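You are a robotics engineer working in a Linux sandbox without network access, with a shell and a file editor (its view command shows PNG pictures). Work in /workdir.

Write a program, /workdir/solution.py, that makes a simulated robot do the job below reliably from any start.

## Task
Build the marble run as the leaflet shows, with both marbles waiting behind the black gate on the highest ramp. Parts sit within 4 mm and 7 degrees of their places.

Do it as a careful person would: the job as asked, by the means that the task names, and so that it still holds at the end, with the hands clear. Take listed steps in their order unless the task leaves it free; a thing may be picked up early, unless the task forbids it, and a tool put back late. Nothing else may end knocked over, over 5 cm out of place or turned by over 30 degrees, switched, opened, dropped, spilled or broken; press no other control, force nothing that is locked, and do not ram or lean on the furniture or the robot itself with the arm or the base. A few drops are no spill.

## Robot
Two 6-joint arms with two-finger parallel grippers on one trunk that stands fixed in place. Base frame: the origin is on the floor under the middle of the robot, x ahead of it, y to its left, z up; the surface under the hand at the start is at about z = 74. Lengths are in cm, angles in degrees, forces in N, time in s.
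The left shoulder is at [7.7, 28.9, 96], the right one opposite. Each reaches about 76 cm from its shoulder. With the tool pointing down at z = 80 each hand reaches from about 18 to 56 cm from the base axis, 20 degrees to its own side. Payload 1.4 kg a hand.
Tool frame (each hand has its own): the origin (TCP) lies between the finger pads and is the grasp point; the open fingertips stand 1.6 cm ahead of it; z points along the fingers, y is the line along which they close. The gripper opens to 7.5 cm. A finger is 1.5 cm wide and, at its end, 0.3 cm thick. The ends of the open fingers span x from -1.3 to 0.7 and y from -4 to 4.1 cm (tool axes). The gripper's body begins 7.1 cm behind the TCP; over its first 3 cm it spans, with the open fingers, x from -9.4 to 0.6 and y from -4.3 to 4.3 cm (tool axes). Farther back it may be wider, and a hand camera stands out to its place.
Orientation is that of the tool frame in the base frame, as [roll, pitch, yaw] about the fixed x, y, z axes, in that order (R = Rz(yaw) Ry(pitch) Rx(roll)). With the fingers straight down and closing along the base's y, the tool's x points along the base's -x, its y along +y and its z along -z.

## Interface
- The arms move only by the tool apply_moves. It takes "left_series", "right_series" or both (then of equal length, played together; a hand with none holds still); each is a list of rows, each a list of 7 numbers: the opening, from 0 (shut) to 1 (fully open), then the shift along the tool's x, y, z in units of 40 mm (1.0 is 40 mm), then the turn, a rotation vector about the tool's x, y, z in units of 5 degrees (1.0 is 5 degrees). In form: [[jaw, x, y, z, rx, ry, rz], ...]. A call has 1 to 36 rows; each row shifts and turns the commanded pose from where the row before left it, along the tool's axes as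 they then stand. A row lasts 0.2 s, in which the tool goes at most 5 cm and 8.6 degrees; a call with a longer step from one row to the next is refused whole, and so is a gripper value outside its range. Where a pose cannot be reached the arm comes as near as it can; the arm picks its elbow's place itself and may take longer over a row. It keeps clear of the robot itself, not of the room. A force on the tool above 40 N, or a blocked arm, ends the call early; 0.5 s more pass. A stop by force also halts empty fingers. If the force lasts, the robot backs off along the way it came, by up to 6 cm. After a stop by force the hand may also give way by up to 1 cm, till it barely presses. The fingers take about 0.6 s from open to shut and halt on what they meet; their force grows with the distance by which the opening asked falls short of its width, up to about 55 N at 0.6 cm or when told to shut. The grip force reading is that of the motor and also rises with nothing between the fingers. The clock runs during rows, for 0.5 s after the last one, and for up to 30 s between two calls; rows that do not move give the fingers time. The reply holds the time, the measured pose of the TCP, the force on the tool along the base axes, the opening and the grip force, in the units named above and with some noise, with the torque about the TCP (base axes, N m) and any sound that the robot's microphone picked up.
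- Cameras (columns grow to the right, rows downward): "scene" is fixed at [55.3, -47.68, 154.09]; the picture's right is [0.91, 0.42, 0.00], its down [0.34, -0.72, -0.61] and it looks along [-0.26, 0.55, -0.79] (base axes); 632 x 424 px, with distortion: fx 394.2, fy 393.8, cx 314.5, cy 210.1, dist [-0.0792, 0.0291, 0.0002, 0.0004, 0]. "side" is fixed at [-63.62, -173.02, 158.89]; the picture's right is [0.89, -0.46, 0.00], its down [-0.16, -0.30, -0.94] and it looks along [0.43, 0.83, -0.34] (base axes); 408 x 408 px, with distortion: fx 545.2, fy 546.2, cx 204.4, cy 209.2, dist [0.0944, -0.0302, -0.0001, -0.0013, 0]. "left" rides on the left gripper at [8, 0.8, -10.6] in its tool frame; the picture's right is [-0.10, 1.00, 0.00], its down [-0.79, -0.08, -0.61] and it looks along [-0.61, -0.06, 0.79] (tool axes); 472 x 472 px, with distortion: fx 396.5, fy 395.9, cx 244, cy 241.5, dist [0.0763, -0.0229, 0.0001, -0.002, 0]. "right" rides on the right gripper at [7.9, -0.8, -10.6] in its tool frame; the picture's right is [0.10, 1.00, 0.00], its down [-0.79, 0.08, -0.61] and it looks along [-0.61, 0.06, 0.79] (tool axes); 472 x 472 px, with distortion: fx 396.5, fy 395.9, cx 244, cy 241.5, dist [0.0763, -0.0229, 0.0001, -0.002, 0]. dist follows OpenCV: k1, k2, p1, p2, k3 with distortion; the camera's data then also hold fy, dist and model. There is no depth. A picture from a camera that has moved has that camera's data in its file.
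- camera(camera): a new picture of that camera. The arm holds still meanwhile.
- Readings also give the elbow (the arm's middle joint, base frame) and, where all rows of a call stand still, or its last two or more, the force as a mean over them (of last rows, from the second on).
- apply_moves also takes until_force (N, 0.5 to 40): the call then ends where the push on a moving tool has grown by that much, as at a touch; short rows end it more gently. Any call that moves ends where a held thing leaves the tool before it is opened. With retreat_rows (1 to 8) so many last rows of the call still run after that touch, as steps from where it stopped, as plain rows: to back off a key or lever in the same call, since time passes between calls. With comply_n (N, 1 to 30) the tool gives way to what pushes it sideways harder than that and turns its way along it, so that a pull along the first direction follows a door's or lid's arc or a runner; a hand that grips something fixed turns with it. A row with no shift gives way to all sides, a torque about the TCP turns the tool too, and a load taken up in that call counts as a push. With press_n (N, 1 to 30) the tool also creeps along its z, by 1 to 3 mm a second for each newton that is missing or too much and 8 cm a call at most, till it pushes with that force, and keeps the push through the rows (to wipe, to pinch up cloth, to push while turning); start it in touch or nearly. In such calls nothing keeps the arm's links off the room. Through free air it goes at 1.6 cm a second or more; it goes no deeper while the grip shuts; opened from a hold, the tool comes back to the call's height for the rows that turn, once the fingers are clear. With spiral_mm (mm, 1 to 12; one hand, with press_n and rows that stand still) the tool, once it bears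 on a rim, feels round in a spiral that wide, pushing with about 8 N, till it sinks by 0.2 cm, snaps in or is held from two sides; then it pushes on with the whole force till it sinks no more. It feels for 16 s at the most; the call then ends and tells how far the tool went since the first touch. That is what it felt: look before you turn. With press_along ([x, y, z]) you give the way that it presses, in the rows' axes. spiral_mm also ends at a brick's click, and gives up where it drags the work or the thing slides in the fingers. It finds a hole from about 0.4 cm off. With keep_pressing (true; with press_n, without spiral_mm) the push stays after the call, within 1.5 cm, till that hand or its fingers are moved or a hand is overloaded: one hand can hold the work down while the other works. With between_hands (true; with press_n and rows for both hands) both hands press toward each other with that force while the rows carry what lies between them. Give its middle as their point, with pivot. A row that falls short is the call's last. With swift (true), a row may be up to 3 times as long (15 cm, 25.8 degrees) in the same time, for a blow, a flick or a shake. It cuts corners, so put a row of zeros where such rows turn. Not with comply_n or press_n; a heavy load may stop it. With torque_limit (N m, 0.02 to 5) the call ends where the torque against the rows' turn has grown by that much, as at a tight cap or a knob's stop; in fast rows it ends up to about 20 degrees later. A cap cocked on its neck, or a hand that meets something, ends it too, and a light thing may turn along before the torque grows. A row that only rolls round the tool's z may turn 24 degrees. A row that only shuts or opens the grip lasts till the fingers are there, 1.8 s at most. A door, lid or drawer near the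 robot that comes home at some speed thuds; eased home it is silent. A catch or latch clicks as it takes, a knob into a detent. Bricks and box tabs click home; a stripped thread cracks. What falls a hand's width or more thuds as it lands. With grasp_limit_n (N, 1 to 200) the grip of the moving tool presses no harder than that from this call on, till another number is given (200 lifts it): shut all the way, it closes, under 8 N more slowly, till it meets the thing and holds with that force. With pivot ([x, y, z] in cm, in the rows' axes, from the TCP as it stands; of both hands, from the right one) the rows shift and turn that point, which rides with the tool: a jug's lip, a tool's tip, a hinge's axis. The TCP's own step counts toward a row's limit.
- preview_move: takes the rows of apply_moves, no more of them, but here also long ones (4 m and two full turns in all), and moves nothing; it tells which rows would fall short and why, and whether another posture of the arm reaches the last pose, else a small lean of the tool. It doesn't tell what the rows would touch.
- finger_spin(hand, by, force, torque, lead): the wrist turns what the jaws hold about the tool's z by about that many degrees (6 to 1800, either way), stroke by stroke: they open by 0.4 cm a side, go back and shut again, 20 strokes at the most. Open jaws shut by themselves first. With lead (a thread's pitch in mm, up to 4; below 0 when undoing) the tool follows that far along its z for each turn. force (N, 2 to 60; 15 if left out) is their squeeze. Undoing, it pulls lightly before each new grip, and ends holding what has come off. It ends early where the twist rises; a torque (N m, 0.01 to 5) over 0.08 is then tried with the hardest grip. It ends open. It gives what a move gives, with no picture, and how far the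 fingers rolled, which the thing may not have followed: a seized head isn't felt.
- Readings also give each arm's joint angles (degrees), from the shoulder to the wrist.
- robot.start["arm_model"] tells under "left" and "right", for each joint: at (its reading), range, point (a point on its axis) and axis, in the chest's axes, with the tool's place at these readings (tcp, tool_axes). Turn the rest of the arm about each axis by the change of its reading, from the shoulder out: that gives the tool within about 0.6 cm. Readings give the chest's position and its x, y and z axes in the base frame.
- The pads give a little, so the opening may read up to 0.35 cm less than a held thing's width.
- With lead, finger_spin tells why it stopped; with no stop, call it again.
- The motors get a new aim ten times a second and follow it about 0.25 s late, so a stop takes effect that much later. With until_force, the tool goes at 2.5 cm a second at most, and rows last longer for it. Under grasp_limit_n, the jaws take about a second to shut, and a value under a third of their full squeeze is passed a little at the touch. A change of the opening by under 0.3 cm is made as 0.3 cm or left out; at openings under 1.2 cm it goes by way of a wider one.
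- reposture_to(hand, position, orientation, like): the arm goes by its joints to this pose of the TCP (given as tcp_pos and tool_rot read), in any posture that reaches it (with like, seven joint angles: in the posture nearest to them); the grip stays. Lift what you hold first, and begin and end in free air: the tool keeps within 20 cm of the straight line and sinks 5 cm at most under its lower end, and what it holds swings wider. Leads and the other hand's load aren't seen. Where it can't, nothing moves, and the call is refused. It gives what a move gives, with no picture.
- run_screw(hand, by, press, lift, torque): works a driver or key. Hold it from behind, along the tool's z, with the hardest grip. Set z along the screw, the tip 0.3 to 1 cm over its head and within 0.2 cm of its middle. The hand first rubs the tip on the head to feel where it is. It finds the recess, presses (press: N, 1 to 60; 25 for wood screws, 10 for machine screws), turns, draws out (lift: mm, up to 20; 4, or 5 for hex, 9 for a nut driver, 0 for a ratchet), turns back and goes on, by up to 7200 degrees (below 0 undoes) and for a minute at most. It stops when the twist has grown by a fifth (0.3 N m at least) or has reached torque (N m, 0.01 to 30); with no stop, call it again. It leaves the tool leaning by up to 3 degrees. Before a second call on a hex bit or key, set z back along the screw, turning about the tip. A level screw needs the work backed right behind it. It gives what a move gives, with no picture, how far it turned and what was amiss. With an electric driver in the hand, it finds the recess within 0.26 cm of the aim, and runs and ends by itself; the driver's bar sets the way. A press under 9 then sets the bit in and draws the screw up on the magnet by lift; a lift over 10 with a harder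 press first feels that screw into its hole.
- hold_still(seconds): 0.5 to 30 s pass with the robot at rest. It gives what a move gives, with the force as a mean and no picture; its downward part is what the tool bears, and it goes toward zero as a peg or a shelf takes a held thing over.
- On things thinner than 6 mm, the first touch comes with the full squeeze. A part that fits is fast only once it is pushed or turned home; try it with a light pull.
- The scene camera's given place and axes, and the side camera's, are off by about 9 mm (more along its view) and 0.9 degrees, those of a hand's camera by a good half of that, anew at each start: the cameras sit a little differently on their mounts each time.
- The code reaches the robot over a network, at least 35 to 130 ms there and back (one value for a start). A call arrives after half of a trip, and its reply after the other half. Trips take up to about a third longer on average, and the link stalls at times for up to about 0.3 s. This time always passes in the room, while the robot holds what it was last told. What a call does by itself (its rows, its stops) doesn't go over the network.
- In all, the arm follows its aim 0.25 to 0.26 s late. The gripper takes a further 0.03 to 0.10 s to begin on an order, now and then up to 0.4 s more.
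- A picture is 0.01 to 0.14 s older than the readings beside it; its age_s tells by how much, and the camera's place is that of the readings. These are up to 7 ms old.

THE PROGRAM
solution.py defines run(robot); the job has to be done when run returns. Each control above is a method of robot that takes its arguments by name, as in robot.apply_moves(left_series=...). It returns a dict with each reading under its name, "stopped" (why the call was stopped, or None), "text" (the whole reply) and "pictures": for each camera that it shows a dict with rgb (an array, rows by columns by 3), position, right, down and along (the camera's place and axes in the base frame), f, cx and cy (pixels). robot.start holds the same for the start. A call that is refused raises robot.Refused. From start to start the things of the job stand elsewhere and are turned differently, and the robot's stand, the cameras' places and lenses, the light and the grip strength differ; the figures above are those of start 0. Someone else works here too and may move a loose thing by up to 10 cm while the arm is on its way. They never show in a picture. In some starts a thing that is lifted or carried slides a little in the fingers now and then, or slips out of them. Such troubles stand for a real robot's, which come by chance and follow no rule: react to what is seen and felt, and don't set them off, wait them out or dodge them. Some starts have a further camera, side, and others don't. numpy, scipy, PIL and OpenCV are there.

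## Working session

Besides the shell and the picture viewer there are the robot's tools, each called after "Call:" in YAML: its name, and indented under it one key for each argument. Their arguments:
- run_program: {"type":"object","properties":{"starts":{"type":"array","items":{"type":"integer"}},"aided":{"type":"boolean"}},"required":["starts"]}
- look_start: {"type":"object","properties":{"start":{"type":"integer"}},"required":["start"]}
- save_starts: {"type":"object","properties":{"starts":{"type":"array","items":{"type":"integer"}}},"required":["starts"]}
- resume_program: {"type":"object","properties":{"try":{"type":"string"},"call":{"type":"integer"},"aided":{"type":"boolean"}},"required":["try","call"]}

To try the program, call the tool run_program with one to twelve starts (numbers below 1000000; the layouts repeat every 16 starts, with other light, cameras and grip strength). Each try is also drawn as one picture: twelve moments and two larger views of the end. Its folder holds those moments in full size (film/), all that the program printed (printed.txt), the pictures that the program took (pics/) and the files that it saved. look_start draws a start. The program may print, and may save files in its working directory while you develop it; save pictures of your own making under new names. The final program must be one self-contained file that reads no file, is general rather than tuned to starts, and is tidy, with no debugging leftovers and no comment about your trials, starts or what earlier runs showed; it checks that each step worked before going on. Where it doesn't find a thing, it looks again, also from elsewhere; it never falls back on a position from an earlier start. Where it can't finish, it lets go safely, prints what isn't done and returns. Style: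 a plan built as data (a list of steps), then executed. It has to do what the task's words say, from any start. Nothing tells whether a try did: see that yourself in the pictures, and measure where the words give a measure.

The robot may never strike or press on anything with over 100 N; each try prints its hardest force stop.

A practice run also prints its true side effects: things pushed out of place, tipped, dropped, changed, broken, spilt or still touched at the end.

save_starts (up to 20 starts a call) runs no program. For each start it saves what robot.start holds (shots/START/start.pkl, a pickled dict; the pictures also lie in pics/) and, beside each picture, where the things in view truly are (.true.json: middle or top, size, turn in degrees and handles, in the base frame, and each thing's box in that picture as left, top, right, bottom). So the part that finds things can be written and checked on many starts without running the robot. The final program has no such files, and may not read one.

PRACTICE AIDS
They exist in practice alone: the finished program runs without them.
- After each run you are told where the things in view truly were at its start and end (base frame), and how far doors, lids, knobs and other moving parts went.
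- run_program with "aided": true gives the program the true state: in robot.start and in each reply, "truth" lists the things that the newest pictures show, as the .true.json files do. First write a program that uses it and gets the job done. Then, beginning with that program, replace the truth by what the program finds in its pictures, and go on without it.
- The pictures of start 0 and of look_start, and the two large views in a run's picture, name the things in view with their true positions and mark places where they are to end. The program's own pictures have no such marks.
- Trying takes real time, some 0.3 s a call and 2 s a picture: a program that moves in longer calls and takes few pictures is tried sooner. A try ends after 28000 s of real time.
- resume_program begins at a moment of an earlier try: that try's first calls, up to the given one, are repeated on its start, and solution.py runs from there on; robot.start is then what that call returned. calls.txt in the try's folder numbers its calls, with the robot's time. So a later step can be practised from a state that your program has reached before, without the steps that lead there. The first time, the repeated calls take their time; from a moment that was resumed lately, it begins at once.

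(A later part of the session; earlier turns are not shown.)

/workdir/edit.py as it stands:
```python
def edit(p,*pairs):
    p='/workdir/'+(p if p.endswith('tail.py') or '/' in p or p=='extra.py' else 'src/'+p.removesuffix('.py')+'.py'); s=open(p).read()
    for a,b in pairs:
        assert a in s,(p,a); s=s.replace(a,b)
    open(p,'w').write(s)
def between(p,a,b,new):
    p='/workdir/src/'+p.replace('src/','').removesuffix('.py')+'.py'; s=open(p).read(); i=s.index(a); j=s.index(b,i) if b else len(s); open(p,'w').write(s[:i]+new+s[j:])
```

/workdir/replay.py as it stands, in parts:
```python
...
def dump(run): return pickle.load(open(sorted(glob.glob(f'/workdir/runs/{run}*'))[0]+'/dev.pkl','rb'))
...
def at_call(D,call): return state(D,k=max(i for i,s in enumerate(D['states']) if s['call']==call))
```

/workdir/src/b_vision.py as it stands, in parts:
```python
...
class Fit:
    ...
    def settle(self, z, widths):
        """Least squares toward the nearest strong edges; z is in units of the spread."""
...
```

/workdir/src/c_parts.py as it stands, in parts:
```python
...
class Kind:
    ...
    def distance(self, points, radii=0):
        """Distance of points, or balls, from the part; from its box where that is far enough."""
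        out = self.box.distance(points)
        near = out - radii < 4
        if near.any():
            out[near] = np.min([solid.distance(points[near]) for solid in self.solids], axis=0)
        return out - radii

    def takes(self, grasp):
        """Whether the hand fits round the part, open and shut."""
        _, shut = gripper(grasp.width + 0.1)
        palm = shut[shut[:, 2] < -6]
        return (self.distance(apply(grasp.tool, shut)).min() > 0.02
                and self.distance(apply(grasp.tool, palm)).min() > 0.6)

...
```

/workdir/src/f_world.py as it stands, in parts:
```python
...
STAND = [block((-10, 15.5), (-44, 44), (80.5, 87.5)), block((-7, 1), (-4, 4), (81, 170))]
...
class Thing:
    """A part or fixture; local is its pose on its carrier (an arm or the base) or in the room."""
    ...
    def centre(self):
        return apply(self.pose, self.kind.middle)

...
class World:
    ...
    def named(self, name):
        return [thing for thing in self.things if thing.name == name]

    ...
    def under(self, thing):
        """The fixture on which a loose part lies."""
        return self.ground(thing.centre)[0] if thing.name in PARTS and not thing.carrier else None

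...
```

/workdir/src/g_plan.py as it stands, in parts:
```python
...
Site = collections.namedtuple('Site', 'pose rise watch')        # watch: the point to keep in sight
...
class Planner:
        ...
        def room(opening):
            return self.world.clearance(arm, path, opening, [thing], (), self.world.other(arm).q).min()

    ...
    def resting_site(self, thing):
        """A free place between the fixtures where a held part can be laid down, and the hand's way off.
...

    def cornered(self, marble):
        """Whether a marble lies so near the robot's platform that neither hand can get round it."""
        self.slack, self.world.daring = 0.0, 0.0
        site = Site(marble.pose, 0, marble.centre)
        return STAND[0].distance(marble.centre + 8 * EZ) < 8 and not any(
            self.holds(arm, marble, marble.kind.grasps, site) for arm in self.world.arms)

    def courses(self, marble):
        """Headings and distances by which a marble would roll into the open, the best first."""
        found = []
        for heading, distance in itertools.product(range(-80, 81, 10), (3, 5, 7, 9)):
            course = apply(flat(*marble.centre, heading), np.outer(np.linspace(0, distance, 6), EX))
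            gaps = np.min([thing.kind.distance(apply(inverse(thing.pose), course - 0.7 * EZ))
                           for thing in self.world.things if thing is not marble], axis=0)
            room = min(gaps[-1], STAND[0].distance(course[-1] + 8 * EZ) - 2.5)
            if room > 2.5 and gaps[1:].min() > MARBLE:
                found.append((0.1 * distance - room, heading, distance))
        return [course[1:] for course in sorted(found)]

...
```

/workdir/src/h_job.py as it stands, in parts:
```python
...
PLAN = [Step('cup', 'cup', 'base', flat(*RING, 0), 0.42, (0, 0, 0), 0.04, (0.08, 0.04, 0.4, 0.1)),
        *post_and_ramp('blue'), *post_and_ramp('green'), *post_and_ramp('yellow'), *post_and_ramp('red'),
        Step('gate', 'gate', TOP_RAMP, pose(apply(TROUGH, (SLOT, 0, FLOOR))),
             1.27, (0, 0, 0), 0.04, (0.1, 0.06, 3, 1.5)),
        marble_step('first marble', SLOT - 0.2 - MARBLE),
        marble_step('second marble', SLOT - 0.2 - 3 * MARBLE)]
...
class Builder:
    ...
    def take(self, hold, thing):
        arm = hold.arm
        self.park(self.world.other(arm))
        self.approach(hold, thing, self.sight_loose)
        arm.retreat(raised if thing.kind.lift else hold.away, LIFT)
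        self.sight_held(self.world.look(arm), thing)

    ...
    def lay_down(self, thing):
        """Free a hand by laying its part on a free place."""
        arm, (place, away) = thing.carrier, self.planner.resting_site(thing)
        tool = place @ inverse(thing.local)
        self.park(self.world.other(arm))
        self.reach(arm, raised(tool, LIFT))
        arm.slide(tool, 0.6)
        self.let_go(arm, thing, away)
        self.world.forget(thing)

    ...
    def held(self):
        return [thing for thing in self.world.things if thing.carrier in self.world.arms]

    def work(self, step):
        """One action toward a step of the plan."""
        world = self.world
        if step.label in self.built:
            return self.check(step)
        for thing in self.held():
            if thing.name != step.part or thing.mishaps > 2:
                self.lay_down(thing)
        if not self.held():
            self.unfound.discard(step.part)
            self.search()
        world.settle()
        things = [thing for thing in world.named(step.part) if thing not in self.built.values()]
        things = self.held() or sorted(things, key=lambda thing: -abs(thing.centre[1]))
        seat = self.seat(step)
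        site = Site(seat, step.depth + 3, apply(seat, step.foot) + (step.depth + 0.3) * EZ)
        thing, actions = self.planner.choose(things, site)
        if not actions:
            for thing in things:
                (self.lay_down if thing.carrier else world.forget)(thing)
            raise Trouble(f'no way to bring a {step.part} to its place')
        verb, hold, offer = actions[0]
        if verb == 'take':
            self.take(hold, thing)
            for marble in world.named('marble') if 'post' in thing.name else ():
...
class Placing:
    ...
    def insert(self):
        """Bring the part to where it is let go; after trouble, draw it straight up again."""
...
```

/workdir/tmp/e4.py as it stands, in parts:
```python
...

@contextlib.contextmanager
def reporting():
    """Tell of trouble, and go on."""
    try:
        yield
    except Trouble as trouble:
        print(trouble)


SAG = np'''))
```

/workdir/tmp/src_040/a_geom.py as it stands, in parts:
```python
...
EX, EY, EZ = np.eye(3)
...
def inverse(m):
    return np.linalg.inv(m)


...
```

```bash
cd /workdir && cat src/f_world.py
```

```text
# ---------------------------------------------------------------- what stands where

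FIXTURES = {'base': (26, 64, -18, 18), 'post board': (24, 58, -46, -12),    # where to look for them
            'ramp board': (24, 58, 10, 46), 'leaflet': (48, 86, -25, 25)}
BOARDS = ('post board', 'ramp board')
PARTS = {**{colour + ' post': 1 for colour in POSTS}, 'cup': 1, 'marble': 2, 'gate': 1, 'ramp': 4}
TABLE_AREA = (12, 76, -56, 56)
ROOM = block((-20, 84), (-56, 50), (0, 150))        # beyond this there may be walls
TOUR = [(x, y) for y in (-28, 28, 0, -44, 44) for x in (30, 46, 62)]
STAND = [block((-10, 15.5), (-44, 44), (80.5, 87.5)), block((-7, 1), (-4, 4), (81, 170))]
GUARDED = [(STAND[0], 1.9),         # how far the robot itself keeps its hands off its platform and shoulders
           *((Solid(np.r_[circle(7, 87, 8, (6, y)), circle(7, 98, 8, (6, y))]), 1.3) for y in (-30, 30))]
GOOD_MATCH = collections.defaultdict(lambda: 0.45, {'ramp': 0.56, 'leaflet': 0.25, 'base': 0.4,
                                                    'post board': 0.3, 'ramp board': 0.3})

EXPECTED = 0.75             # the share of a good match that will do for a thing where it should be

Freedom = collections.namedtuple('Freedom', 'things frame spread')


class Thing:
    """A part or fixture; local is its pose on its carrier (an arm or the base) or in the room."""

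    def __init__(self, name, kind, place):
        self.name, self.kind, self.local, self.carrier = name, kind, place, None
        self.doubt = 1.2            # how far off its pose may be, in cm
        self.mishaps = 0            # how often something went wrong while it was held

    @property
    def pose(self):
        return self.carrier.pose @ self.local if self.carrier else self.local

    @pose.setter
    def pose(self, place):
        self.local = inverse(self.carrier.pose) @ place if self.carrier else place

    @property
    def centre(self):
        return apply(self.pose, self.kind.middle)

    def pass_to(self, carrier):
        place, self.carrier = self.pose, carrier
        self.pose = place

    def relabel(self, same):
        """Describe the part by another of the poses in which it looks the same."""
        self.local = self.local @ same
        if isinstance(self.carrier, Arm):
            self.carrier.grasp = self.carrier.grasp._replace(tool=inverse(same) @ self.carrier.grasp.tool)

    def sliding(self, reach, height=0.25, tilt=0.6):
        """The freedom to lie some cm elsewhere on the same surface."""
        yaw = min(np.degrees(reach / self.kind.radius) * 0.7, 12)
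        height = min(height, 0.07 * self.kind.radius) if self.name == 'marble' else height
        return Freedom([self], pose(self.centre), (reach, reach, height, tilt, tilt, yaw))

    @property
    def edge_on(self):
        """Whether it is a gate held by its faces, of which the hand's camera sees only how high it is."""
        return self.name == 'gate' and self.carrier.grasp.width < 1

    def slipping(self, reach):
        """The freedom to slide and turn between the pads."""
        if self.edge_on:
            return Freedom([self], self.pose, (0.04, 0.02, reach, 0.2, 0.4, 0.5))
        return Freedom([self], self.carrier.pose @ pose(PAD), (reach, 0.04, reach, 0.4, 12 * reach, 0.5))


class World:
    """The robot's picture of the table, and the ways to bring it up to date."""

    def __init__(self, robot):
        self.robot, self.kinds = robot, make_kinds()
        self.arms = [Arm(robot, name) for name in ('right', 'left')]
        self.things, self.mirages, self.last_seen = [], [], {}
        self.daring = 0.0           # how far the hands may plan into what the robot guards
        self.woods = collections.defaultdict(lambda: [(1.26, 1.0, 0.64)])     # as each camera shows it

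    def named(self, name):
        return [thing for thing in self.things if thing.name == name]

    def carried(self, carrier):
        return [thing for thing in self.things if thing.carrier is carrier]

    def other(self, arm):
        return self.arms[arm is self.arms[0]]

    def missing(self, name):
        return PARTS.get(name, 1) - len(self.named(name))

    # -- room to move

    def distances(self, points, radii, skip):
        """For each set of balls, the least distance to the table and the things on it."""
        out = (points[..., 2] - TABLE - radii).min(axis=1)
        low, high = points.min(axis=1), points.max(axis=1)
        for thing in self.things:
            if thing not in skip:
                place = thing.pose
                corners = apply(place, thing.kind.box.corners)
                apart = np.maximum(low - corners.max(axis=0), corners.min(axis=0) - high).max(axis=1)
                near = apart < np.minimum(out, 6) + radii.max()
                if near.any():
                    gaps = thing.kind.distance(apply(inverse(place), points[near]), radii)
                    out[near] = np.minimum(out[near], gaps.min(axis=1) - max(thing.doubt - 0.5, 0))
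        return np.minimum(out, 6)

    def clearance(self, arm, qs, opening, skip=(), load=(), partner=None):
        """The least distance from the arm, in each posture, to anything else.

        load are dots on what it carries; partner is the other arm's posture, if that counts.
        """
        balls, (dots, radii) = arm.balls(qs), hand_dots(opening)
        as_read = apply(arm.chain.tool(qs), dots)
        gaps = [solid.distance(as_read).min(axis=1) - guard + self.daring for solid, guard in GUARDED]
        dots = apply(arm.tool(qs), np.r_[dots, np.reshape(load, (-1, 3))])
        radii = np.r_[radii, np.zeros(len(load))]
        skip = [*skip, *self.carried(arm)]
        gaps += [self.distances(dots, radii, skip), self.distances(balls, BALL_RADII, skip)]
        points = np.concatenate([dots[:, ::3], balls], axis=1)
        radii = np.r_[radii[::3], BALL_RADII]
        gaps += [(solid.distance(points) - radii).min(axis=1) for solid in STAND]
        gaps += [(-ROOM.distance(points) - radii).min(axis=1)]
        if partner is not None:
            other = self.other(arm)
            local = apply(inverse(other.tool(partner)), points)
            gaps += [(solid.distance(local) - radii).min(axis=1)
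                     for solid in hand_shape(other.width, False).solids]
            gaps += [(np.linalg.norm(points - ball, axis=2) - radii - radius).min(axis=1)
                     for ball, radius in zip(other.balls(partner), BALL_RADII)]
        return np.min(gaps, axis=0)

    def screened(self, eyes, point, skip, arms=()):
        """For each camera place, how much of a point's surroundings things and arms hide from it."""
        spots = point + circle(1.5, 0, 4)
        bodies = [body for arm in arms for body in arm.bodies()]
        bodies += [(thing.kind.hider, thing.pose) for thing in self.things
                   if thing not in skip and np.linalg.norm(thing.centre - point) < thing.kind.radius + 15]
        hidden = np.zeros((len(spots), len(eyes)), bool)
        for shape, place in bodies:
            back = inverse(place)
            hidden |= [shape.hides(spot, apply(back, eyes)) for spot in apply(back, spots)]
        return hidden.mean(axis=0)

    # -- pictures

    def look(self, arm=None):
        """A new picture from an arm's hand, or else from the scene camera."""
        name = arm.name if arm else 'scene'
        picture = Picture(self.robot.camera(camera=name)['pictures'][name], np.median(self.woods[arm], axis=0))
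        picture.arm = arm
        if arm:
            picture.eye = arm.pose @ arm.mount
            picture.hiders = [(hand_shape(arm.width, True), arm.pose), *self.other(arm).bodies()]
            picture.blank(*picture.hiders[0])
        else:
            picture.hiders = [body for arm in self.arms for body in arm.bodies()]
            self.realign(picture, [thing for thing in self.things if thing.doubt < 0.5 and thing.name != 'ramp'])
        return picture

    def learn_colours(self, picture, base):
        """Note the colour in which a camera shows the base, which has the given pose."""
        spots = apply(base, list(itertools.product(range(-9, 10), range(-9, 10), [0])))
        rgb = picture.sample(picture.project(spots)[None], picture.raw)[0][picture.shows(spots)]
        colours = rgb[(rgb.sum(axis=1) > 150) & (rgb.max(axis=1) < 250)]
        colours = colours / colours[:, 1:2]
        colours = colours[np.abs(colours - WOOD).max(axis=1) < 0.22]
        if len(colours) > 50:
            self.woods[picture.arm] += [np.median(colours, axis=0)] * 2
            picture.balance(np.median(self.woods[picture.arm], axis=0))

    def realign(self, picture, known, spread=(0.9, 0.9, 1.3, 0.9, 0.9, 0.9)):
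        """Correct a camera's pose by things whose poses are well known."""
        if not known:
            return None
        fit = self.refit(picture, Freedom(known, picture.eye, spread), tries=4000)
        picture.eye = known[0].pose @ inverse(fit.poses[known[0]]) @ picture.eye
        return fit

    def hiders(self, picture, thing):
        """What may stand between the camera and a thing, with its pose to the camera."""
        eye, to_camera = picture.eye[:3, 3], inverse(picture.eye)
        ray = thing.centre - eye
        found = list(picture.hiders)
        for other in self.things:
            share = np.clip((other.centre - eye) @ ray / (ray @ ray), 0, 1)
            aside = np.linalg.norm(eye + share * ray - other.centre)
            if other is not thing and aside < other.kind.radius + thing.kind.radius:
                found.append((other.kind.hider, other.pose))
        return [(shape, to_camera @ place) for shape, place in found]

    def refit(self, picture, *freedoms, tries=600):
        """Fit things to a picture within some freedoms; the result's poses are not yet taken over."""
        starts = {thing: thing.pose for freedom in freedoms for thing in freedom.things}
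        to_camera = inverse(picture.eye)

        def poses(x):
            now = dict(starts)
            for (things, frame, _), six in zip(freedoms, x.reshape(-1, 6)):
                move = frame @ nudge(six) @ inverse(frame)
                now.update({thing: move @ now[thing] for thing in things})
            return now

        fit = Fit([(picture, thing.kind.shape, self.hiders(picture, thing)) for thing in starts],
                  lambda x: [to_camera @ place for place in poses(x).values()],
                  np.concatenate([freedom.spread for freedom in freedoms]), tries)
        fit.poses = poses(fit.x)
        return fit

    @staticmethod
    def enough(picture, name):
        """The match above which a thing counts as seen; the scene camera's edges are softer."""
        return GOOD_MATCH[name] * (1.0 if picture.arm else 0.6)

    def leaning(self, picture, thing, level):
        """The fit of a part that may lean on something, if it is clearly better than the level one."""
        if not picture.arm or thing.name not in PARTS or thing.name == 'marble' or level.match > 0.68:
            return level
        before = thing.pose
        for reach in (1.0, 0.7, 0.3):
            spread = reach * np.array([0.5, 0.5, 1.2, 8, 8, 5])
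            fit = self.refit(picture, Freedom([thing], pose(thing.centre, picture.eye[:3, :3]), spread))
            thing.pose = fit.poses[thing]
        sunk = self.ground(thing.centre)[1] - apply(thing.pose, thing.kind.corners)[:, 2].min()
        thing.pose = before
        clear = fit.match > max(level.match, GOOD_MATCH[thing.name]) + 0.13 and fit.count > 0.8 * level.count
        return fit if clear and sunk < 1.5 else level

    def confirm(self, picture, thing, reach):
        """Bring a loose thing's pose up to date. None if the picture shows too little of it."""
        before = thing.pose
        thing.pose = thing.kind.levelled(before)
        fit = self.refit(picture, thing.sliding(reach, *(() if picture.arm else (0.02, 0.02))))
        thing.pose = before
        fit = self.leaning(picture, thing, fit) if fit.share > 0.4 else fit
        good = fit.match > self.enough(picture, thing.name)
        if fit.share < (0.25 if good else 0.5) or fit.count < 12:
            good = None
        thing.pose = fit.poses[thing] if good else before
        if good and picture.arm:
            thing.doubt = 0.3
        return good

    def register(self, picture, board):
        """Bring a board up to date, and shift what stands on it along."""
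        group = [thing for thing in self.things if thing is board or self.under(thing) is board]
        fit = self.refit(picture, Freedom(group, pose(board.centre), (0.5, 0.5, 0.4, 0.8, 0.8, 1)))
        if fit.match > 0.45 and fit.count > 100:
            for thing in group:
                thing.pose = fit.poses[thing]
        return fit

    def at_home(self, picture, thing):
        """Whether a part is seen in the holder that it is near; its pose is then taken from there."""
        board, homes = HOMES.get(thing.name, ('', []))
        before = thing.pose
        for board, home, same in itertools.product(self.named(board), homes, thing.kind.same):
            thing.pose = board.pose @ home @ same
            distance, angle = gap(thing.pose, before)
            if distance < 1.2 and angle < 15:
                fit = self.refit(picture, Freedom([thing], pose(thing.centre), (0.1, 0.1, 0.06, 1.5, 1.5, 1.5)))
                if fit.match > EXPECTED * GOOD_MATCH[thing.name] + 0.1 * (thing.name == 'ramp'):
                    thing.pose, thing.doubt = fit.poses[thing], 0.3
                    return True
        thing.pose = before
        return False

    def review(self, picture, things):
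        """Check the loose ones of these things against a picture; forget parts that are gone."""
        for thing in things:
            if not thing.carrier and thing.name != 'base' and picture.shows(thing.centre):
                found = self.confirm(picture, thing, max(thing.doubt, 0.4))
                if found is False and thing.name in PARTS and not self.confirm(picture, thing, 1.5):
                    self.forget(thing)

    def forget(self, thing):
        self.things.remove(thing)
        if thing.doubt > 0.4:
            self.mirages.append(thing)
        if thing.doubt < 0.6:
            self.last_seen[thing.name] = np.r_[thing.centre[:2], BOARD]

    # -- finding things

    def ground(self, point):
        """The fixture under a point, if any, and the height of the surface there."""
        for thing in self.things:
            if thing.name in FIXTURES and thing.name != 'leaflet':
                local = apply(inverse(thing.pose), point) * (1, 1, 0) - 0.1 * EZ
                if thing.kind.solids[0].distance(local) < 0:
                    return thing, DECK if thing.name == 'base' else BOARD
        return None, TABLE

    def under(self, thing):
        """The fixture on which a loose part lies."""
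        return self.ground(thing.centre)[0] if thing.name in PARTS and not thing.carrier else None

    def settle(self):
        """Lay the boards level again, with what is on them, and let nothing sink into its ground."""
        for board in [thing for thing in self.things if thing.name in BOARDS]:
            move = flat(*board.pose[:2, 3], BOARD, yaw_of(board.pose)) @ inverse(board.pose)
            for thing in [board, *(thing for thing in self.things if self.under(thing) is board)]:
                thing.pose = move @ thing.pose
        for thing in self.things:
            if thing.name in PARTS and not thing.carrier:
                lowest = apply(thing.pose, thing.kind.corners)[:, 2].min()
                thing.pose = raised(thing.pose, max(self.ground(thing.centre)[1] - lowest, 0))

    def guesses(self, picture, name, rest):
        """The likeliest poses in a picture for a thing that lies in a certain way."""
        kind, eye = self.kinds[name], picture.eye[:3, 3]
        distance = (eye[2] - BOARD) / max(-picture.eye[2, 2], 0.5)
        shrink = max(1, round(picture.focal[0] / distance * kind.step / 1.1) / 2)
        if shrink not in picture.sweeps:
            picture.sweeps[shrink] = Sweep(picture, shrink)
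        yaws, level = kind.yaws(rest), TABLE if name in FIXTURES else BOARD
        if name in FIXTURES and name != 'base':
            yaws = yaws[np.abs(wrap(yaws + 90)) < 40]
        if (name, id(rest)) not in picture.guesses:
            picture.guesses[name, id(rest)] = picture.sweeps[shrink].best(
                kind.shape, raised(rest, level), yaws, FIXTURES.get(name, TABLE_AREA), kind.step, 14)
        for _, place in picture.guesses[name, id(rest)]:
            ray = apply(place, kind.middle) - eye
            for height in (DECK, BOARD, TABLE)[2 * (name in FIXTURES):]:
                moved = pose(ray * (height - level) / ray[2]) @ place
                if self.ground(apply(moved, kind.middle))[1] >= height:
                    break
            yield moved

    def find_base(self, picture, rough):
        """The base's fit to a hand camera's picture whose own pose is only roughly known."""
        base, = self.named('base')
        place, spread = base.pose, rough * np.array([0.7, 0.7, 0.5, 1.2, 1.2, 1.2])
        best = self.refit(picture, Freedom([base], pose(place[:3, 3]), spread), tries=3000)
        if best.match < 0.6:
            for base.pose in itertools.islice(self.guesses(picture, 'base', base.kind.rests[0]), 6):
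                fit = self.refit(picture, Freedom([base], pose(base.pose[:3, 3]), spread), tries=1500)
                best = max(best, fit, key=lambda fit: fit.score)
            base.pose = place
        return best if best.match > GOOD_MATCH['base'] and best.count > 120 else None

    def crowded(self, thing):
        """Whether a newly seen thing would take up the room of a known one."""
        for other in self.things:
            if (thing.name in PARTS) == (other.name in PARTS) or other.name == 'leaflet':
                for a, b in ((thing, other), (other, thing)):
                    dots = apply(inverse(a.pose) @ b.pose, np.r_[b.kind.dots, [b.kind.middle]])
                    body = a.kind.hull if a.name == b.name else a.kind
                    if body.distance(dots).min() < -0.7 * max(a.doubt, b.doubt):
                        return True
        return False

    def mirage(self, thing):
        """Whether such a thing seemed to be there before, and a closer look did not bear it out."""
        return any(thing.name == other.name and np.linalg.norm(thing.centre - other.centre) < 1.5
                   for other in self.mirages)

    def candidates(self, picture, name, places):
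        """Things of a kind at these poses, each with its fit, the best first."""
        found = []
        for place in places:
            thing = Thing(name, self.kinds[name], place)
            if picture.shows(thing.centre) and not self.crowded(thing):
                freedom = thing.sliding(max(0.6, thing.kind.step), *(() if picture.arm else (0.02, 0.02)))
                fit = self.refit(picture, freedom, tries=300)
                thing.pose, thing.doubt = fit.poses[thing], 0.5 if picture.arm else 1.2
                found.append((thing, fit))
        return sorted(found, key=self.unlikely)

    @staticmethod
    def unlikely(candidate):
        """How badly a thing fits a picture; a leaning one has to fit better than a level one."""
        thing, fit = candidate
        return (0.12 + 0.07 * thing.kind.leans(fit.poses[thing]) - (fit.match + fit.proof) / 2) * fit.share

    def adopt(self, picture, name, places, expected=False, fallen=False):
        """Take the best-fitting of these poses for missing things of a kind."""
        found = self.candidates(picture, name, places)
        if fallen:
            found[:4] = sorted(((thing, self.leaning(picture, thing, fit)) for thing, fit in found[:4]),
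                               key=self.unlikely)
        least = self.enough(picture, name) * (EXPECTED if expected and name != 'ramp' else 1)
        for thing, fit in found:
            thing.pose = fit.poses[thing]
            if self.missing(name) and fit.match > least and fit.share > 0.45 and fit.count > 20:
                credible = expected or name in FIXTURES or (fit.proof > least and fit.breadth > 1)
                if credible and (expected or not self.mirage(thing)) and not self.crowded(thing):
                    self.things.append(thing)

    def hints(self, picture, name, fallen):
        """The few places in a picture that look most like a missing part."""
        rests, places = self.kinds[name].rests, []
        guesses = [place for rest in (rests[1:] if fallen else rests[:1])
                   for place in self.guesses(picture, name, rest)]
        for thing, fit in self.candidates(picture, name, guesses):
            new = not self.mirage(thing) and all(np.linalg.norm(thing.centre - other) > 8 for other in places)
            if new and (fit.proof - 0.12) * fit.share > 0.1:
                places.append(thing.centre)
        return places[:2]

    def discover(self, picture, names, fallen=False):
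        """Search a picture for missing things: at home on their boards, upright, or any way up."""
        for name in names:
            board, homes = HOMES.get(name, ('', []))
            for board in self.named(board) if self.missing(name) else ():
                self.adopt(picture, name, [board.pose @ home for home in homes], True)
            rests = self.kinds[name].rests
            if self.missing(name):
                places = [place for rest in (rests if fallen else rests[:1])
                          for place in self.guesses(picture, name, rest)]
                self.adopt(picture, name, places, False, fallen)
```

```bash
cd /workdir && cat replay.py | head -80; cat tmp/c9.py; cat edit.py; grep -n "stroke\|cornered\|rake" extra.py
```

```text
from dev import *
load('head','a_geom','b_vision','c_parts','d_chain','e_arm','f_world','g_plan','h_job')
class Fake:
    class Refused(Exception): pass
    def __init__(s,start): s.start=start
    def reposture_to(s,**k): raise s.Refused
def dump(run): return pickle.load(open(sorted(glob.glob(f'/workdir/runs/{run}*'))[0]+'/dev.pkl','rb'))
def restore(b,S):
    w=b.world; w.things=[Thing(t['name'],w.kinds[t['name']],t['local']) for t in S['things']]
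    for t,d in zip(w.things,S['things']):
        c=d['carrier']; vars(t).update(d); t.carrier=None if c is None else w.things[c] if isinstance(c,int) else w.arms[c=='left']
    for a,d in zip(w.arms,S['arms']): vars(a).update(d); a.grasp=a.grasp and Grasp(*a.grasp)
    for k,v in S.get('woods',{}).items(): w.woods[k and w.arms[k=='left']]=v
    b.checked=set(S.get('checked',S['built']))
    b.built={k:w.things[i] for k,i in S['built'].items()}
def state(run,k=-1,pic=None):
    """builder at k-th work() (or at picture pic, with that picture)"""
    D=dump(run) if isinstance(run,str) else run; b=Builder(Fake(D['start']))
    if pic is None: restore(b,D['states'][k]); return b
    S=D['shots'][pic]; restore(b,S['state']); d=dict(S['data']); d['rgb']=cv2.imdecode(d['rgb'],1)
    b.world.robot.camera=lambda camera: {'pictures':{camera:d}}
    return b,b.world.look(S['arm'] and b.world.arms[S['arm']=='left'])
def nearest(w,arm,q,opening,load=(),skip=()):
    """what is closest, for one posture"""
    balls,(dots,radii)=arm.balls(q[None]),hand_dots(opening); dots=apply(arm.tool(q[None]),np.r_[dots,np.reshape(load,(-1,3))]); radii=np.r_[radii,np.zeros(len(load))]; out=[]
    for t in w.things:
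        if t.carrier is not arm and t not in skip:
            o=[x for x in w.things if x is not t]; out+=[(round(w.distances(dots,radii,o)[0],1),t.name+' hand'),(round(w.distances(balls,BALL_RADII,o)[0],1),t.name+' arm')]
    out.append((round(float((dots[0,:,2]-radii).min()-TABLE),1),'table'))
    out.append((round(min((s.distance(np.r_[dots[0],balls[0]])-np.r_[radii,BALL_RADII]-.5).min() for s in STAND),1),'stand'))
    return [(float(a),b) for a,b in sorted(out)[:3]], round(float(w.clearance(arm,q[None],opening,skip,load,w.other(arm).q)[0]),1)
def why(b,arm,thing,site,top=4):
    w=b.world; place,rise,watch=site; rows=[]
    for away in (withdrawn,raised):
      for i,g in enumerate(thing.kind.grasps):
        tools=place@np.array([s@g.tool for s in thing.kind.same])
        qs,room=arm.joints_for(np.stack([tools,away(tools,3),away(tools,LOOK_BACK),raised(tools,rise/2),raised(tools,rise)],axis=1))
        for k in range(len(tools)):
            if room[k].min()>-3:
                gaps=w.clearance(arm,qs[k],g.opening,[thing])
                rows.append((min(gaps.min()-0.2,(room[k].min()-2.5)/3),away.__name__,i,g.width,tools[k][:3,2].round(2),room[k].round(1),gaps.round(1),qs[k][gaps.argmin()],g.opening))
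    rows.sort(key=lambda r:-r[0])
    for r in rows[:top]: print('    ',arm.name,*r[1:-2],nearest(w,arm,r[-2],r[-1],skip=[thing])[0][:2])
def site_of(b,step):
    seat=b.seat(step); return Site(seat, step.depth + 3, apply(seat, step.foot) + (step.depth + 0.3) * EZ)
def at_call(D,call): return state(D,k=max(i for i,s in enumerate(D['states']) if s['call']==call))
from replay import *
D=dump('035_start12')
for call in (97,158,224,319):
    b=at_call(D,call); world=w=b.world; post=b.held()[0]; marble=min(w.named('marble'),key=lambda m:m.centre[0]); arm,kind=post.carrier,post.kind
    print(post.name,inverse(post.local)[:3,2].round(2)); spot=pose(marble.centre); rows=[]
    for heading,distance,lean,tip in itertools.product(range(-70,71,10),(5,7),(35,-35,50,-50,20,-20,60,-60),(0,15,-15)):
        course = apply(spot @ flat(0, 0, 0, heading), np.outer(np.linspace(0, distance, 6), EX))
        gaps = np.min([thing.kind.distance(apply(inverse(thing.pose), course - 0.7 * EZ)) for thing in world.things if thing not in (post, marble)], axis=0)
        room0 = min(gaps[-1], STAND[0].distance(course[-1] + 8 * EZ) - 2.5)
        if room0<2.5: continue
        leaning = pose(axes=turn(tip*EY)@turn(lean * EX)) @ pose((0, 0, kind.corners[:, 2].max() - 0.8))
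        leaning = raised(leaning, 0.5 - MARBLE - apply(leaning, kind.corners)[:, 2].min())
        start, end = (flat(0, 0, 0, heading) @ pose((x - MARBLE - 1) * EX) @ leaning for x in (-0.9, distance))
        places = np.array([backed(start, -5), start, end, backed(end, -5)])
        st=STAND[0].distance(apply(spot @ places, kind.dots)).min()
        if st<1: continue
        for same in kind.same[:4]:
            qs, room = arm.joints_for(spot @ places @ same @ inverse(post.local))
            if room.min()<0: continue
            path = np.concatenate([np.linspace(a, b, 3) for a, b in zip(qs, qs[1:])])
            c=world.clearance(arm, path, arm.width, [marble]); c2=world.clearance(arm, path, arm.width, [marble], apply(post.local, kind.dots)).min()
            rows.append((min(c.min()-1.2,c2-0.3,room.min()/3-1.3),heading,distance,lean,tip,round(room0,1),round(st,1),room.min().round(1),c.min().round(1),c2.round(2),path[c.argmin()]))
    rows.sort(key=lambda r:-r[0])
    for r in rows[:5]: print('   ',*r[1:-1],nearest(w,arm,r[-1],arm.width,skip=[marble])[0][:2])
def edit(p,*pairs):
    p='/workdir/'+(p if p.endswith('tail.py') or '/' in p or p=='extra.py' else 'src/'+p.removesuffix('.py')+'.py'); s=open(p).read()
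    for a,b in pairs:
        assert a in s,(p,a); s=s.replace(a,b)
    open(p,'w').write(s)
def between(p,a,b,new):
    p='/workdir/src/'+p.replace('src/','').removesuffix('.py')+'.py'; s=open(p).read(); i=s.index(a); j=s.index(b,i) if b else len(s); open(p,'w').write(s[:i]+new+s[j:])
50:spy(Planner, 'stroke', lambda p, r, t, m: note('stroke', t.name, m.centre, None if r is None else (r[1][:3, 3], r[1][:3, 2], r[2][:3, 3] - r[1][:3, 3])))
```

```bash
cd /workdir && grep -n "marble\|MARBLE" src/c_parts.py; cat build.py | head -70
```

```text
16:SOCKET_DEPTH, COLLAR_DEPTH, SLOT, MARBLE = 2.0, 2.1, 2.84, 1.25
253:def make_marble():
258:    shape = Round(0.98 * MARBLE, 0, 'teal', 0.15)       # its very rim mirrors the surroundings
261:    kind.rests = [pose((0, 0, MARBLE))]
271:            'cup': make_cup(), 'ramp': make_ramp(), 'gate': make_gate(), 'marble': make_marble(),
"""build.py [final] | [resume RUN K(work index)|pN(picture)] [exp FILE]"""
import sys,glob,pickle,base64,zlib
import numpy as np
parts=['src/head.py']+sorted(glob.glob('src/[a-z]_*.py')); A=sys.argv
s='\n\n'.join(open(p).read().rstrip('\n')+'\n' for p in parts)
if 'final' not in A:
    extra=open('extra.py').read()
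    if 'resume' in A:
        run,k=A[A.index('resume')+1:][:2]; run=sorted(glob.glob(f'runs/{run}*'))[0]; D=pickle.load(open(run+'/dev.pkl','rb'))
        S=D['shots'][int(k[1:])]['state'] if k[0]=='p' else next(x for x in D['states'][::-1] if x['call']==int(k))
        st=dict(D['start']); st['pictures']={n:dict(p,rgb=np.zeros((8,8,3),np.uint8)) for n,p in st['pictures'].items()}; st.pop('truth',None)
        extra+='\nimport base64, zlib\nRESUME = pickle.loads(zlib.decompress(base64.b64decode(%r)))\n'%base64.b64encode(zlib.compress(pickle.dumps((st,S))))+open('resume.py').read()
        print('resume',run[5:],'call',S['call'])
    if 'exp' in A: extra+='\n'+open(A[A.index('exp')+1]).read()
    s+=open('devtail.py').read().replace('exec(EXTRA)',extra)
open('solution.py','w').write(s); compile(s,'solution.py','exec'); print(len(s.splitlines()),'lines')
```

```bash
cd /workdir && cp -r src tmp/src_044 && cat > tmp/e1.py <<'EOF'
from edit import *
between('g_plan','    def cornered(self, marble):','    def courses(self, marble):','''    def takes(self, thing):
        """The ways, the best first, in which a hand can take a loose part with all the usual room."""
        self.slack, self.world.daring = 0.0, 0.0
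        site = Site(thing.pose, thing.kind.lift, thing.centre)
        holds = [hold for arm in self.world.arms for hold in self.holds(arm, thing, thing.kind.grasps, site).values()]
        return sorted(holds, key=lambda hold: hold.cost + hold.grasp.cost)

    def cornered(self, marble):
        """Whether a marble lies so near the robot's platform that neither hand can get round it."""
        return STAND[0].distance(marble.centre + 8 * EZ) < 8 and not self.takes(marble)

''')
edit('f_world',("""        self.mishaps = 0            # how often something went wrong while it was held
""","""        self.mishaps = 0            # how often something went wrong while it was held
        self.in_the_open = False    # whether it is known to stay in reach while the run grows
"""))
edit('h_job',("""        arm, (place, away) = thing.carrier, self.planner.resting_site(thing)
        tool = place @ inverse(thing.local)
""","""        with self.as_built():
            arm, (place, away) = thing.carrier, self.planner.resting_site(thing)
        tool = place @ inverse(thing.local)
"""),
("""    def work(self, step):
        \"\"\"One action toward a step of the plan.\"\"\"
""","""    @contextlib.contextmanager
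    def as_built(self):
        \"\"\"Plan, for a while, as though the whole run stood already.\"\"\"
        world, things, parts = self.world, self.world.things, dict(self.built)
        for step in PLAN:
            if step.label not in parts:
                parts[step.label] = Thing(step.part, world.kinds[step.part], parts[step.on].pose @ step.seat)
                parts[step.label].doubt = 0.8
        world.things = things + [part for part in parts.values() if part not in things]
        try:
            yield
        finally:
            world.things = things

    def rescue(self):
        \"\"\"Take up a stray marble that the growing run would shut in, so as to lay it elsewhere.\"\"\"
        for marble in self.world.named('marble'):
            if not (marble.carrier or marble.in_the_open or self.world.under(marble)):
                with self.as_built():
                    marble.in_the_open = bool(self.planner.takes(marble))
                for hold in () if marble.in_the_open else self.planner.takes(marble):
                    return self.take(hold, marble)

    def work(self, step):
        \"\"\"One action toward a step of the plan.\"\"\"
"""),
("""        world.settle()
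        things = [thing""","""        world.settle()
        if not self.held() and step.part != 'marble':
            self.rescue()
            if self.held():
                return
        things = [thing"""))
EOF
python3 tmp/e1.py 2>&1 | tail -3; PYTHONPATH=. python3 tmp/e1.py 2>&1 | tail -1; cat > tmp/c10.py <<'EOF'
import sys; sys.path.insert(0,'/workdir')
from replay import *
import time
D=dump('044_start140')
for call in (104,194,227):
    b=at_call(D,call); w=b.world
    for m in w.named('marble'):
        t=time.time()
        now=b.planner.takes(m)
        with b.as_built(): later=b.planner.takes(m)
        print(call,m.centre.round(1),w.under(m) and w.under(m).name,[(h.arm.name,round(h.cost,1)) for h in now],[(h.arm.name,round(h.cost,1)) for h in later],round(time.time()-t,1))
EOF
python3 tmp/c10.py
```

```text
AssertionError: ('/workdir/src/h_job.py', '        world.settle()\n        things = [thing')
104 [ 24.7 -30.6  76.1] post board [('right', np.float64(1.9)), ('right', np.float64(1.5)), ('right', np.float64(1.5)), ('right', np.float64(1.6)), ('right', np.float64(1.6)), ('right', np.float64(1.7)), ('right', np.float64(1.7)), ('right', np.float64(2.1)), ('right', np.float64(2.1)), ('right', np.float64(2.2)), ('right', np.float64(2.2)), ('left', np.float64(3.4)), ('left', np.float64(3.7)), ('left', np.float64(3.7))] [('right', np.float64(1.9)), ('right', np.float64(1.5)), ('right', np.float64(1.5)), ('right', np.float64(1.6)), ('right', np.float64(1.6)), ('right', np.float64(1.7)), ('right', np.float64(1.7)), ('right', np.float64(2.1)), ('right', np.float64(2.1)), ('right', np.float64(2.2)), ('right', np.float64(2.2)), ('left', np.float64(3.4)), ('left', np.float64(3.7)), ('left', np.float64(3.7))] 10.5
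104 [ 17.4 -13.3  75.3] None [] [] 7.7
194 [ 24.6 -31.1  76.1] post board [('right', np.float64(1.9)), ('right', np.float64(1.3)), ('right', np.float64(1.4)), ('right', np.float64(1.5)), ('right', np.float64(1.6)), ('right', np.float64(1.6)), ('right', np.float64(1.7)), ('right', np.float64(2.1)), ('right', np.float64(2.1)), ('right', np.float64(2.2)), ('right', np.float64(2.2)), ('left', np.float64(3.2)), ('left', np.float64(3.7)), ('left', np.float64(4.3)), ('left', np.float64(4.4))] [('right', np.float64(1.9)), ('right', np.float64(1.3)), ('right', np.float64(1.4)), ('right', np.float64(1.5)), ('right', np.float64(1.6)), ('right', np.float64(1.6)), ('right', np.float64(1.7)), ('right', np.float64(2.1)), ('right', np.float64(2.1)), ('right', np.float64(2.2)), ('right', np.float64(2.2)), ('left', np.float64(3.2)), ('left', np.float64(3.7)), ('left', np.float64(4.3)), ('left', np.float64(4.4))] 8.6
227 [ 24.6 -31.1  76.1] post board [('right', np.float64(1.9)), ('right', np.float64(1.3)), ('right', np.float64(1.4)), ('right', np.float64(1.5)), ('right', np.float64(1.6)), ('right', np.float64(1.6)), ('right', np.float64(1.7)), ('right', np.float64(2.1)), ('right', np.float64(2.1)), ('right', np.float64(2.2)), ('right', np.float64(2.2)), ('left', np.float64(3.2)), ('left', np.float64(3.7)), ('left', np.float64(4.3)), ('left', np.float64(4.4))] [('right', np.float64(1.9)), ('right', np.float64(1.3)), ('right', np.float64(1.4)), ('right', np.float64(1.5)), ('right', np.float64(1.6)), ('right', np.float64(1.6)), ('right', np.float64(1.7)), ('right', np.float64(2.1)), ('right', np.float64(2.1)), ('right', np.float64(2.2)), ('right', np.float64(2.2)), ('left', np.float64(3.2)), ('left', np.float64(3.7)), ('left', np.float64(4.3))] 8.8
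227 [20.8 -7.2 75.2] None [('right', np.float64(3.7))] [] 12.7
```

```bash
cd /workdir && cp tmp/src_044/*.py src/ && python3 tmp/e1.py; grep -c "def takes" src/g_plan.py; grep -c "in_the_open = False" src/f_world.py; grep -c "def rescue" src/h_job.py; python3 build.py resume 044_start140 194
```

```text
1
1
1
resume 044_start140 call 194
2966 lines
```

Call:
resume_program:
  try: "044_start140"
  call: 194
  aided: true

```text
start 140: the program ran to its end; ended at 1215 s after 335 calls; force stops 0; side effects: none; picture: runs/045_start140/film.png
truly, at the start (base frame, cm): marble run base middle [36.3, -6.2, 75.5], turned -168.0 degrees; catch cup middle [32.6, -25.5, 76.3], turned -96.0 degrees; red post middle [46.1, -26.4, 83.2], turned -96.0 degrees; wooden ramp middle [24.5, 16.9, 78.4], turned -68.0 degrees; yellow post middle [45.3, -33.8, 81.4], turned -96.0 degrees; wooden ramp middle [30.5, 19.3, 78.4], turned -68.0 degrees; green post middle [40.1, -25.8, 79.6], turned -96.0 degrees; wooden ramp middle [36.4, 21.6, 78.4], turned -68.0 degrees; blue post middle [39.3, -33.2, 77.8], turned -96.0 degrees; wooden ramp middle [41.0, 25.2, 78.1], turned 111.0 degrees; start gate middle [31.8, -33.5, 76.7], turned -96.0 degrees; glass marble middle [17.2, -13.4, 75.2], turned -176.0 degrees; glass marble middle [24.7, -30.7, 76.3], turned -96.0 degrees; post board middle [34.7, -29.2, 75.1], turned -96.0 degrees; ramp board middle [32.7, 20.1, 75.6], turned -68.0 degrees; marble run leaflet middle [68.0, -6.1, 87.3], turned -73.0 degrees
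truly, at the end (base frame, cm): marble run base middle [36.3, -6.2, 75.5], turned -168.0 degrees; catch cup middle [31.7, -13.9, 78.0], turned 171.0 degrees; red post middle [36.5, -12.3, 82.9], turned 12.0 degrees; wooden ramp middle [36.0, -12.4, 92.4], turned 12.0 degrees; yellow post middle [42.4, -6.0, 81.1], turned -78.0 degrees; wooden ramp middle [42.5, -6.6, 88.8], turned 102.0 degrees; green post middle [36.1, -0.2, 79.3], turned 12.0 degrees; wooden ramp middle [36.7, -0.1, 85.2], turned -168.0 degrees; blue post middle [30.2, -6.5, 77.5], turned 12.0 degrees; wooden ramp middle [30.1, -5.9, 81.6], turned -78.0 degrees; start gate middle [39.4, -11.8, 93.4], turned -168.0 degrees; glass marble middle [35.5, -12.4, 93.3], turned -169.0 degrees; glass marble middle [37.9, -12.0, 93.0], turned -79.0 degrees
The marble run is built.
[529c 186p 87s] end, robot time 1214.7
```

```bash
cd /workdir && ./lg 045_start140 | cut -c1-170 | head -32; ./lg 045_start140 | cut -c1-170 | tail -24; python3 score.py 045
```

```text
[194c 67p 2s] WORK ramp on the green post
[195c 67p 2s] resync right
[205c 71p 15s] loose marble [20.87 -7.24 75.07] .74/51 [-.02 . -.08 . -. .02]
[207c 72p 15s] loose marble [20.91 -7.24 75.15] .81/51 [.04 -. .08 -. -. -.01]
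[210c 72p 16s] grip right 0 2.37
[212c 73p 16s] held by right .91/35 [.1 .01 -.08 -.02 .19 -.]
[212c 73p 16s] WORK ramp on the green post
[217c 73p 16s] grip right 5.4 5.37
[218c 73p 16s] forget marble [33.62 -25.06 76.48]
[221c 74p 18s] route ramp [36.41 21.99 78.68] ['take left 1.7 [-. . 3.8] [-.2 . -1.]', 'put left 1.3 [-. . 3.8] [-.2 . -1.]']
[224c 75p 18s] loose ramp [36.34 22.12 78.58] .78/296 [.04 -.1 -.13 .02 .05 .05]
[226c 76p 18s] loose ramp [36.32 22.04 78.61] .75/299 [. -. .01 -.17 -.09 -.02]
[231c 76p 19s] grip left 0 3.74
[233c 77p 19s] held by left .73/257 [-.07 -.01 .07 .18 .77 -.1]
[233c 77p 19s] WORK ramp on the green post
[233c 77p 19s] route ramp [36.18 22.05 82.77] ['put left 1.3 [-.1 . 4.] [-.2 . -1.]']
[242c 81p 20s] lined up h 2.55 [-.01 -.03 -.31 -.36 -.01] bias [. -. .] TRUE [-1.56 -5.9 11.2] yaw 0 tilt 1 err [-.12 -.02 -.1]
[246c 82p 21s] pressed to 1.10: h 1.08 F [1. -.7 -.4] slid [. . -.] TRUE [-1.56 -5.9 9.7] yaw 0 tilt 0 err [-.08 -.06 -.08]
[249c 83p 21s] pressed to -.40: h -.00 F [-1.8 2.3 -.5] slid [. . -.] TRUE [-1.66 -5.88 8.7] yaw 0 tilt 1 err [-.05 -.02 -.15]
[249c 83p 21s] entered h -.00 TRUE [-1.66 -5.88 8.7] yaw 0 tilt 1 err [-.05 -.02 -.15]
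[250c 83p 21s] grip left 7.1 7.14
[252c 84p 21s] CHECK ramp on the green post right .67/766/0.4 .72/290/0.8 .72/290/0.8 [-.08 .08 .01 -.43 -.64 -.16] TRUE [-1.66 -5.88 8.6] yaw 0 tilt 0 err [.06 -.12 -.05
[252c 84p 21s] WORK yellow post
[252c 84p 22s] route yellow post [45.53 -33.89 81.41] ['take right .1 [-.3 . 5.8] [.2 . -1.]', 'put right .2 [-.3 . 5.8] [.2 . -1.]']
[256c 85p 22s] loose yellow post [45.61 -33.67 81.29] .81/211 [.26 -.07 .11 -.02 .95 -1.22]
[258c 86p 22s] loose yellow post [45.57 -33.75 81.32] .83/210 [.24 -.08 .11 -.04 1.22 -2.51]
[260c 86p 22s] grip right 0 1.92
[262c 87p 23s] held by right .85/159 [-.05 .02 -.07 -.1 -.54 .15]
[262c 87p 23s] WORK yellow post
[262c 87p 23s] route yellow post [45.71 -33.64 85.84] ['put right .2 [-.2 -. 5.8] [.2 -. -1.]']
[267c 89p 24s] lined up h 2.90 [.02 -. .37 .06 -.03] bias [. . .] TRUE [-6.13 1. 7.6] yaw 90 tilt 1 err [-.05 -.13 -.2]
[271c 90p 24s] pressed to 1.10: h .99 F [-.5 -.5 -1.1] slid [. . .] TRUE [-6.01 1.07 5.6] yaw 90 tilt 0 err [-.04 -.08 -.11]
[499c 175p 75s] route marble [24.95 -30.66 80.91] ['put right 2.1 [-. -. .5] [. -. -1.]']
[506c 178p 77s] lined up h .05 [-.03 . .21 .14 -.01] bias [. . .] TRUE [3.01 6. 18.3] yaw 85 tilt 15 err [-.03 . -.11]
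[507c 178p 77s] grip right 5.5 5.49
[509c 179p 78s] CHECK first marble right .70/1712/0.5 .62/51/1.0 .69/51/1.0 [-.05 -. .11 -. -. -.] TRUE [-.36 6.01 16.4] yaw 89 tilt 145 err [-.04 -.03 -.11]
[509c 179p 78s] WORK second marble
[509c 179p 78s] route marble [33.74 -24.87 76.05] ['take right 1.8 [-.2 . .9] [. . -1.]', 'put right 1.9 [-.2 . .9] [. . -1.]']
[512c 180p 78s] loose marble [33.7 -24.99 76.03] .74/51 [-.1 -.18 . . -. -.]
[514c 181p 79s] loose marble [33.65 -24.97 76.04] .74/51 [.02 -. -.03 . -. .]
[516c 181p 79s] grip right 0 2.39
[518c 182p 79s] held by right .89/34 [-.04 .01 -.13 -. -.07 -.]
[518c 182p 79s] WORK second marble
[518c 182p 79s] route marble [33.69 -24.93 80.54] ['put right 2.0 [-.2 -. .9] [. -. -1.]']
[523c 184p 81s] lined up h -.07 [.07 -.02 -.36 .02 -.06] bias [. . .] TRUE [3.09 5.89 18.1] yaw -2 tilt 52 err [-.07 .04 -.02]
[524c 184p 81s] grip right 4.1 4.1
[526c 185p 82s] CHECK second marble right .67/1793/0.5 .56/47/0.9 .57/47/0.9 [.01 .09 .09 . -. -.] TRUE [2.07 5.9 16.7] yaw -1 tilt 36 err [.02 .07 -.1]
[526c 185p 82s] WORK cup
[528c 186p 82s] CHECK cup right .64/2236/0.6 .53/110/0.7 .55/109/0.7 [.05 .04 -.02 -.02 -.19 .] TRUE [6.1 6.58 1.4] yaw -21 tilt 0 err [-.1 .02 .]
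[528c 186p 83s] CHECK ramp on the blue post right .64/2259/0.6 .69/470/0.9 .70/470/0.9 [-.02 .05 -.05 .36 -.12 .06] TRUE [6. -1.58 5.] yaw 90 tilt 0 err [-. -.02 -.05]
[528c 186p 84s] CHECK ramp on the green post right .64/2229/0.6 .69/152/0.3 .69/152/0.3 [-.04 -.02 .01 -.38 .12 .2] TRUE [-1.66 -5.88 8.6] yaw 0 tilt 0 err [.05 -.11 -.05
[528c 186p 85s] CHECK ramp on the yellow post right .64/2259/0.6 .58/349/0.7 .59/347/0.7 [.02 -.05 -.08 .93 .06 -.02] TRUE [-5.98 1.68 12.2] yaw -90 tilt 0 err [-.02 -.08
[528c 186p 85s] CHECK ramp on the red post right .64/2229/0.6 .78/451/0.9 .78/451/0.9 [.06 .03 -.04 .06 -.31 -.16] TRUE [1.58 6. 15.8] yaw -180 tilt 0 err [.01 . -.05]
[528c 186p 86s] CHECK first marble right .64/2227/0.6 .72/33/0.6 .73/33/0.6 [-. .04 .03 . . -.] TRUE [-.36 6.01 16.4] yaw 89 tilt 145 err [-.07 -.03 -.13]
[528c 186p 87s] CHECK second marble right .64/2227/0.6 .35/37/0.7 .39/37/0.7 [-.05 .1 .05 . -. -.] TRUE [2.07 5.9 16.7] yaw -1 tilt 36 err [-. .07 -.08]
[529c 186p 87s] end, robot time 1214.7
045_start140 cup 1.0| post 0.4 1.0 0.7 0.7| ramp 0.2/0 1.3/0 0.8/0 0.2/0| gate 1.3/0t4| marble 0.4 1.1 WORST 1.3
```

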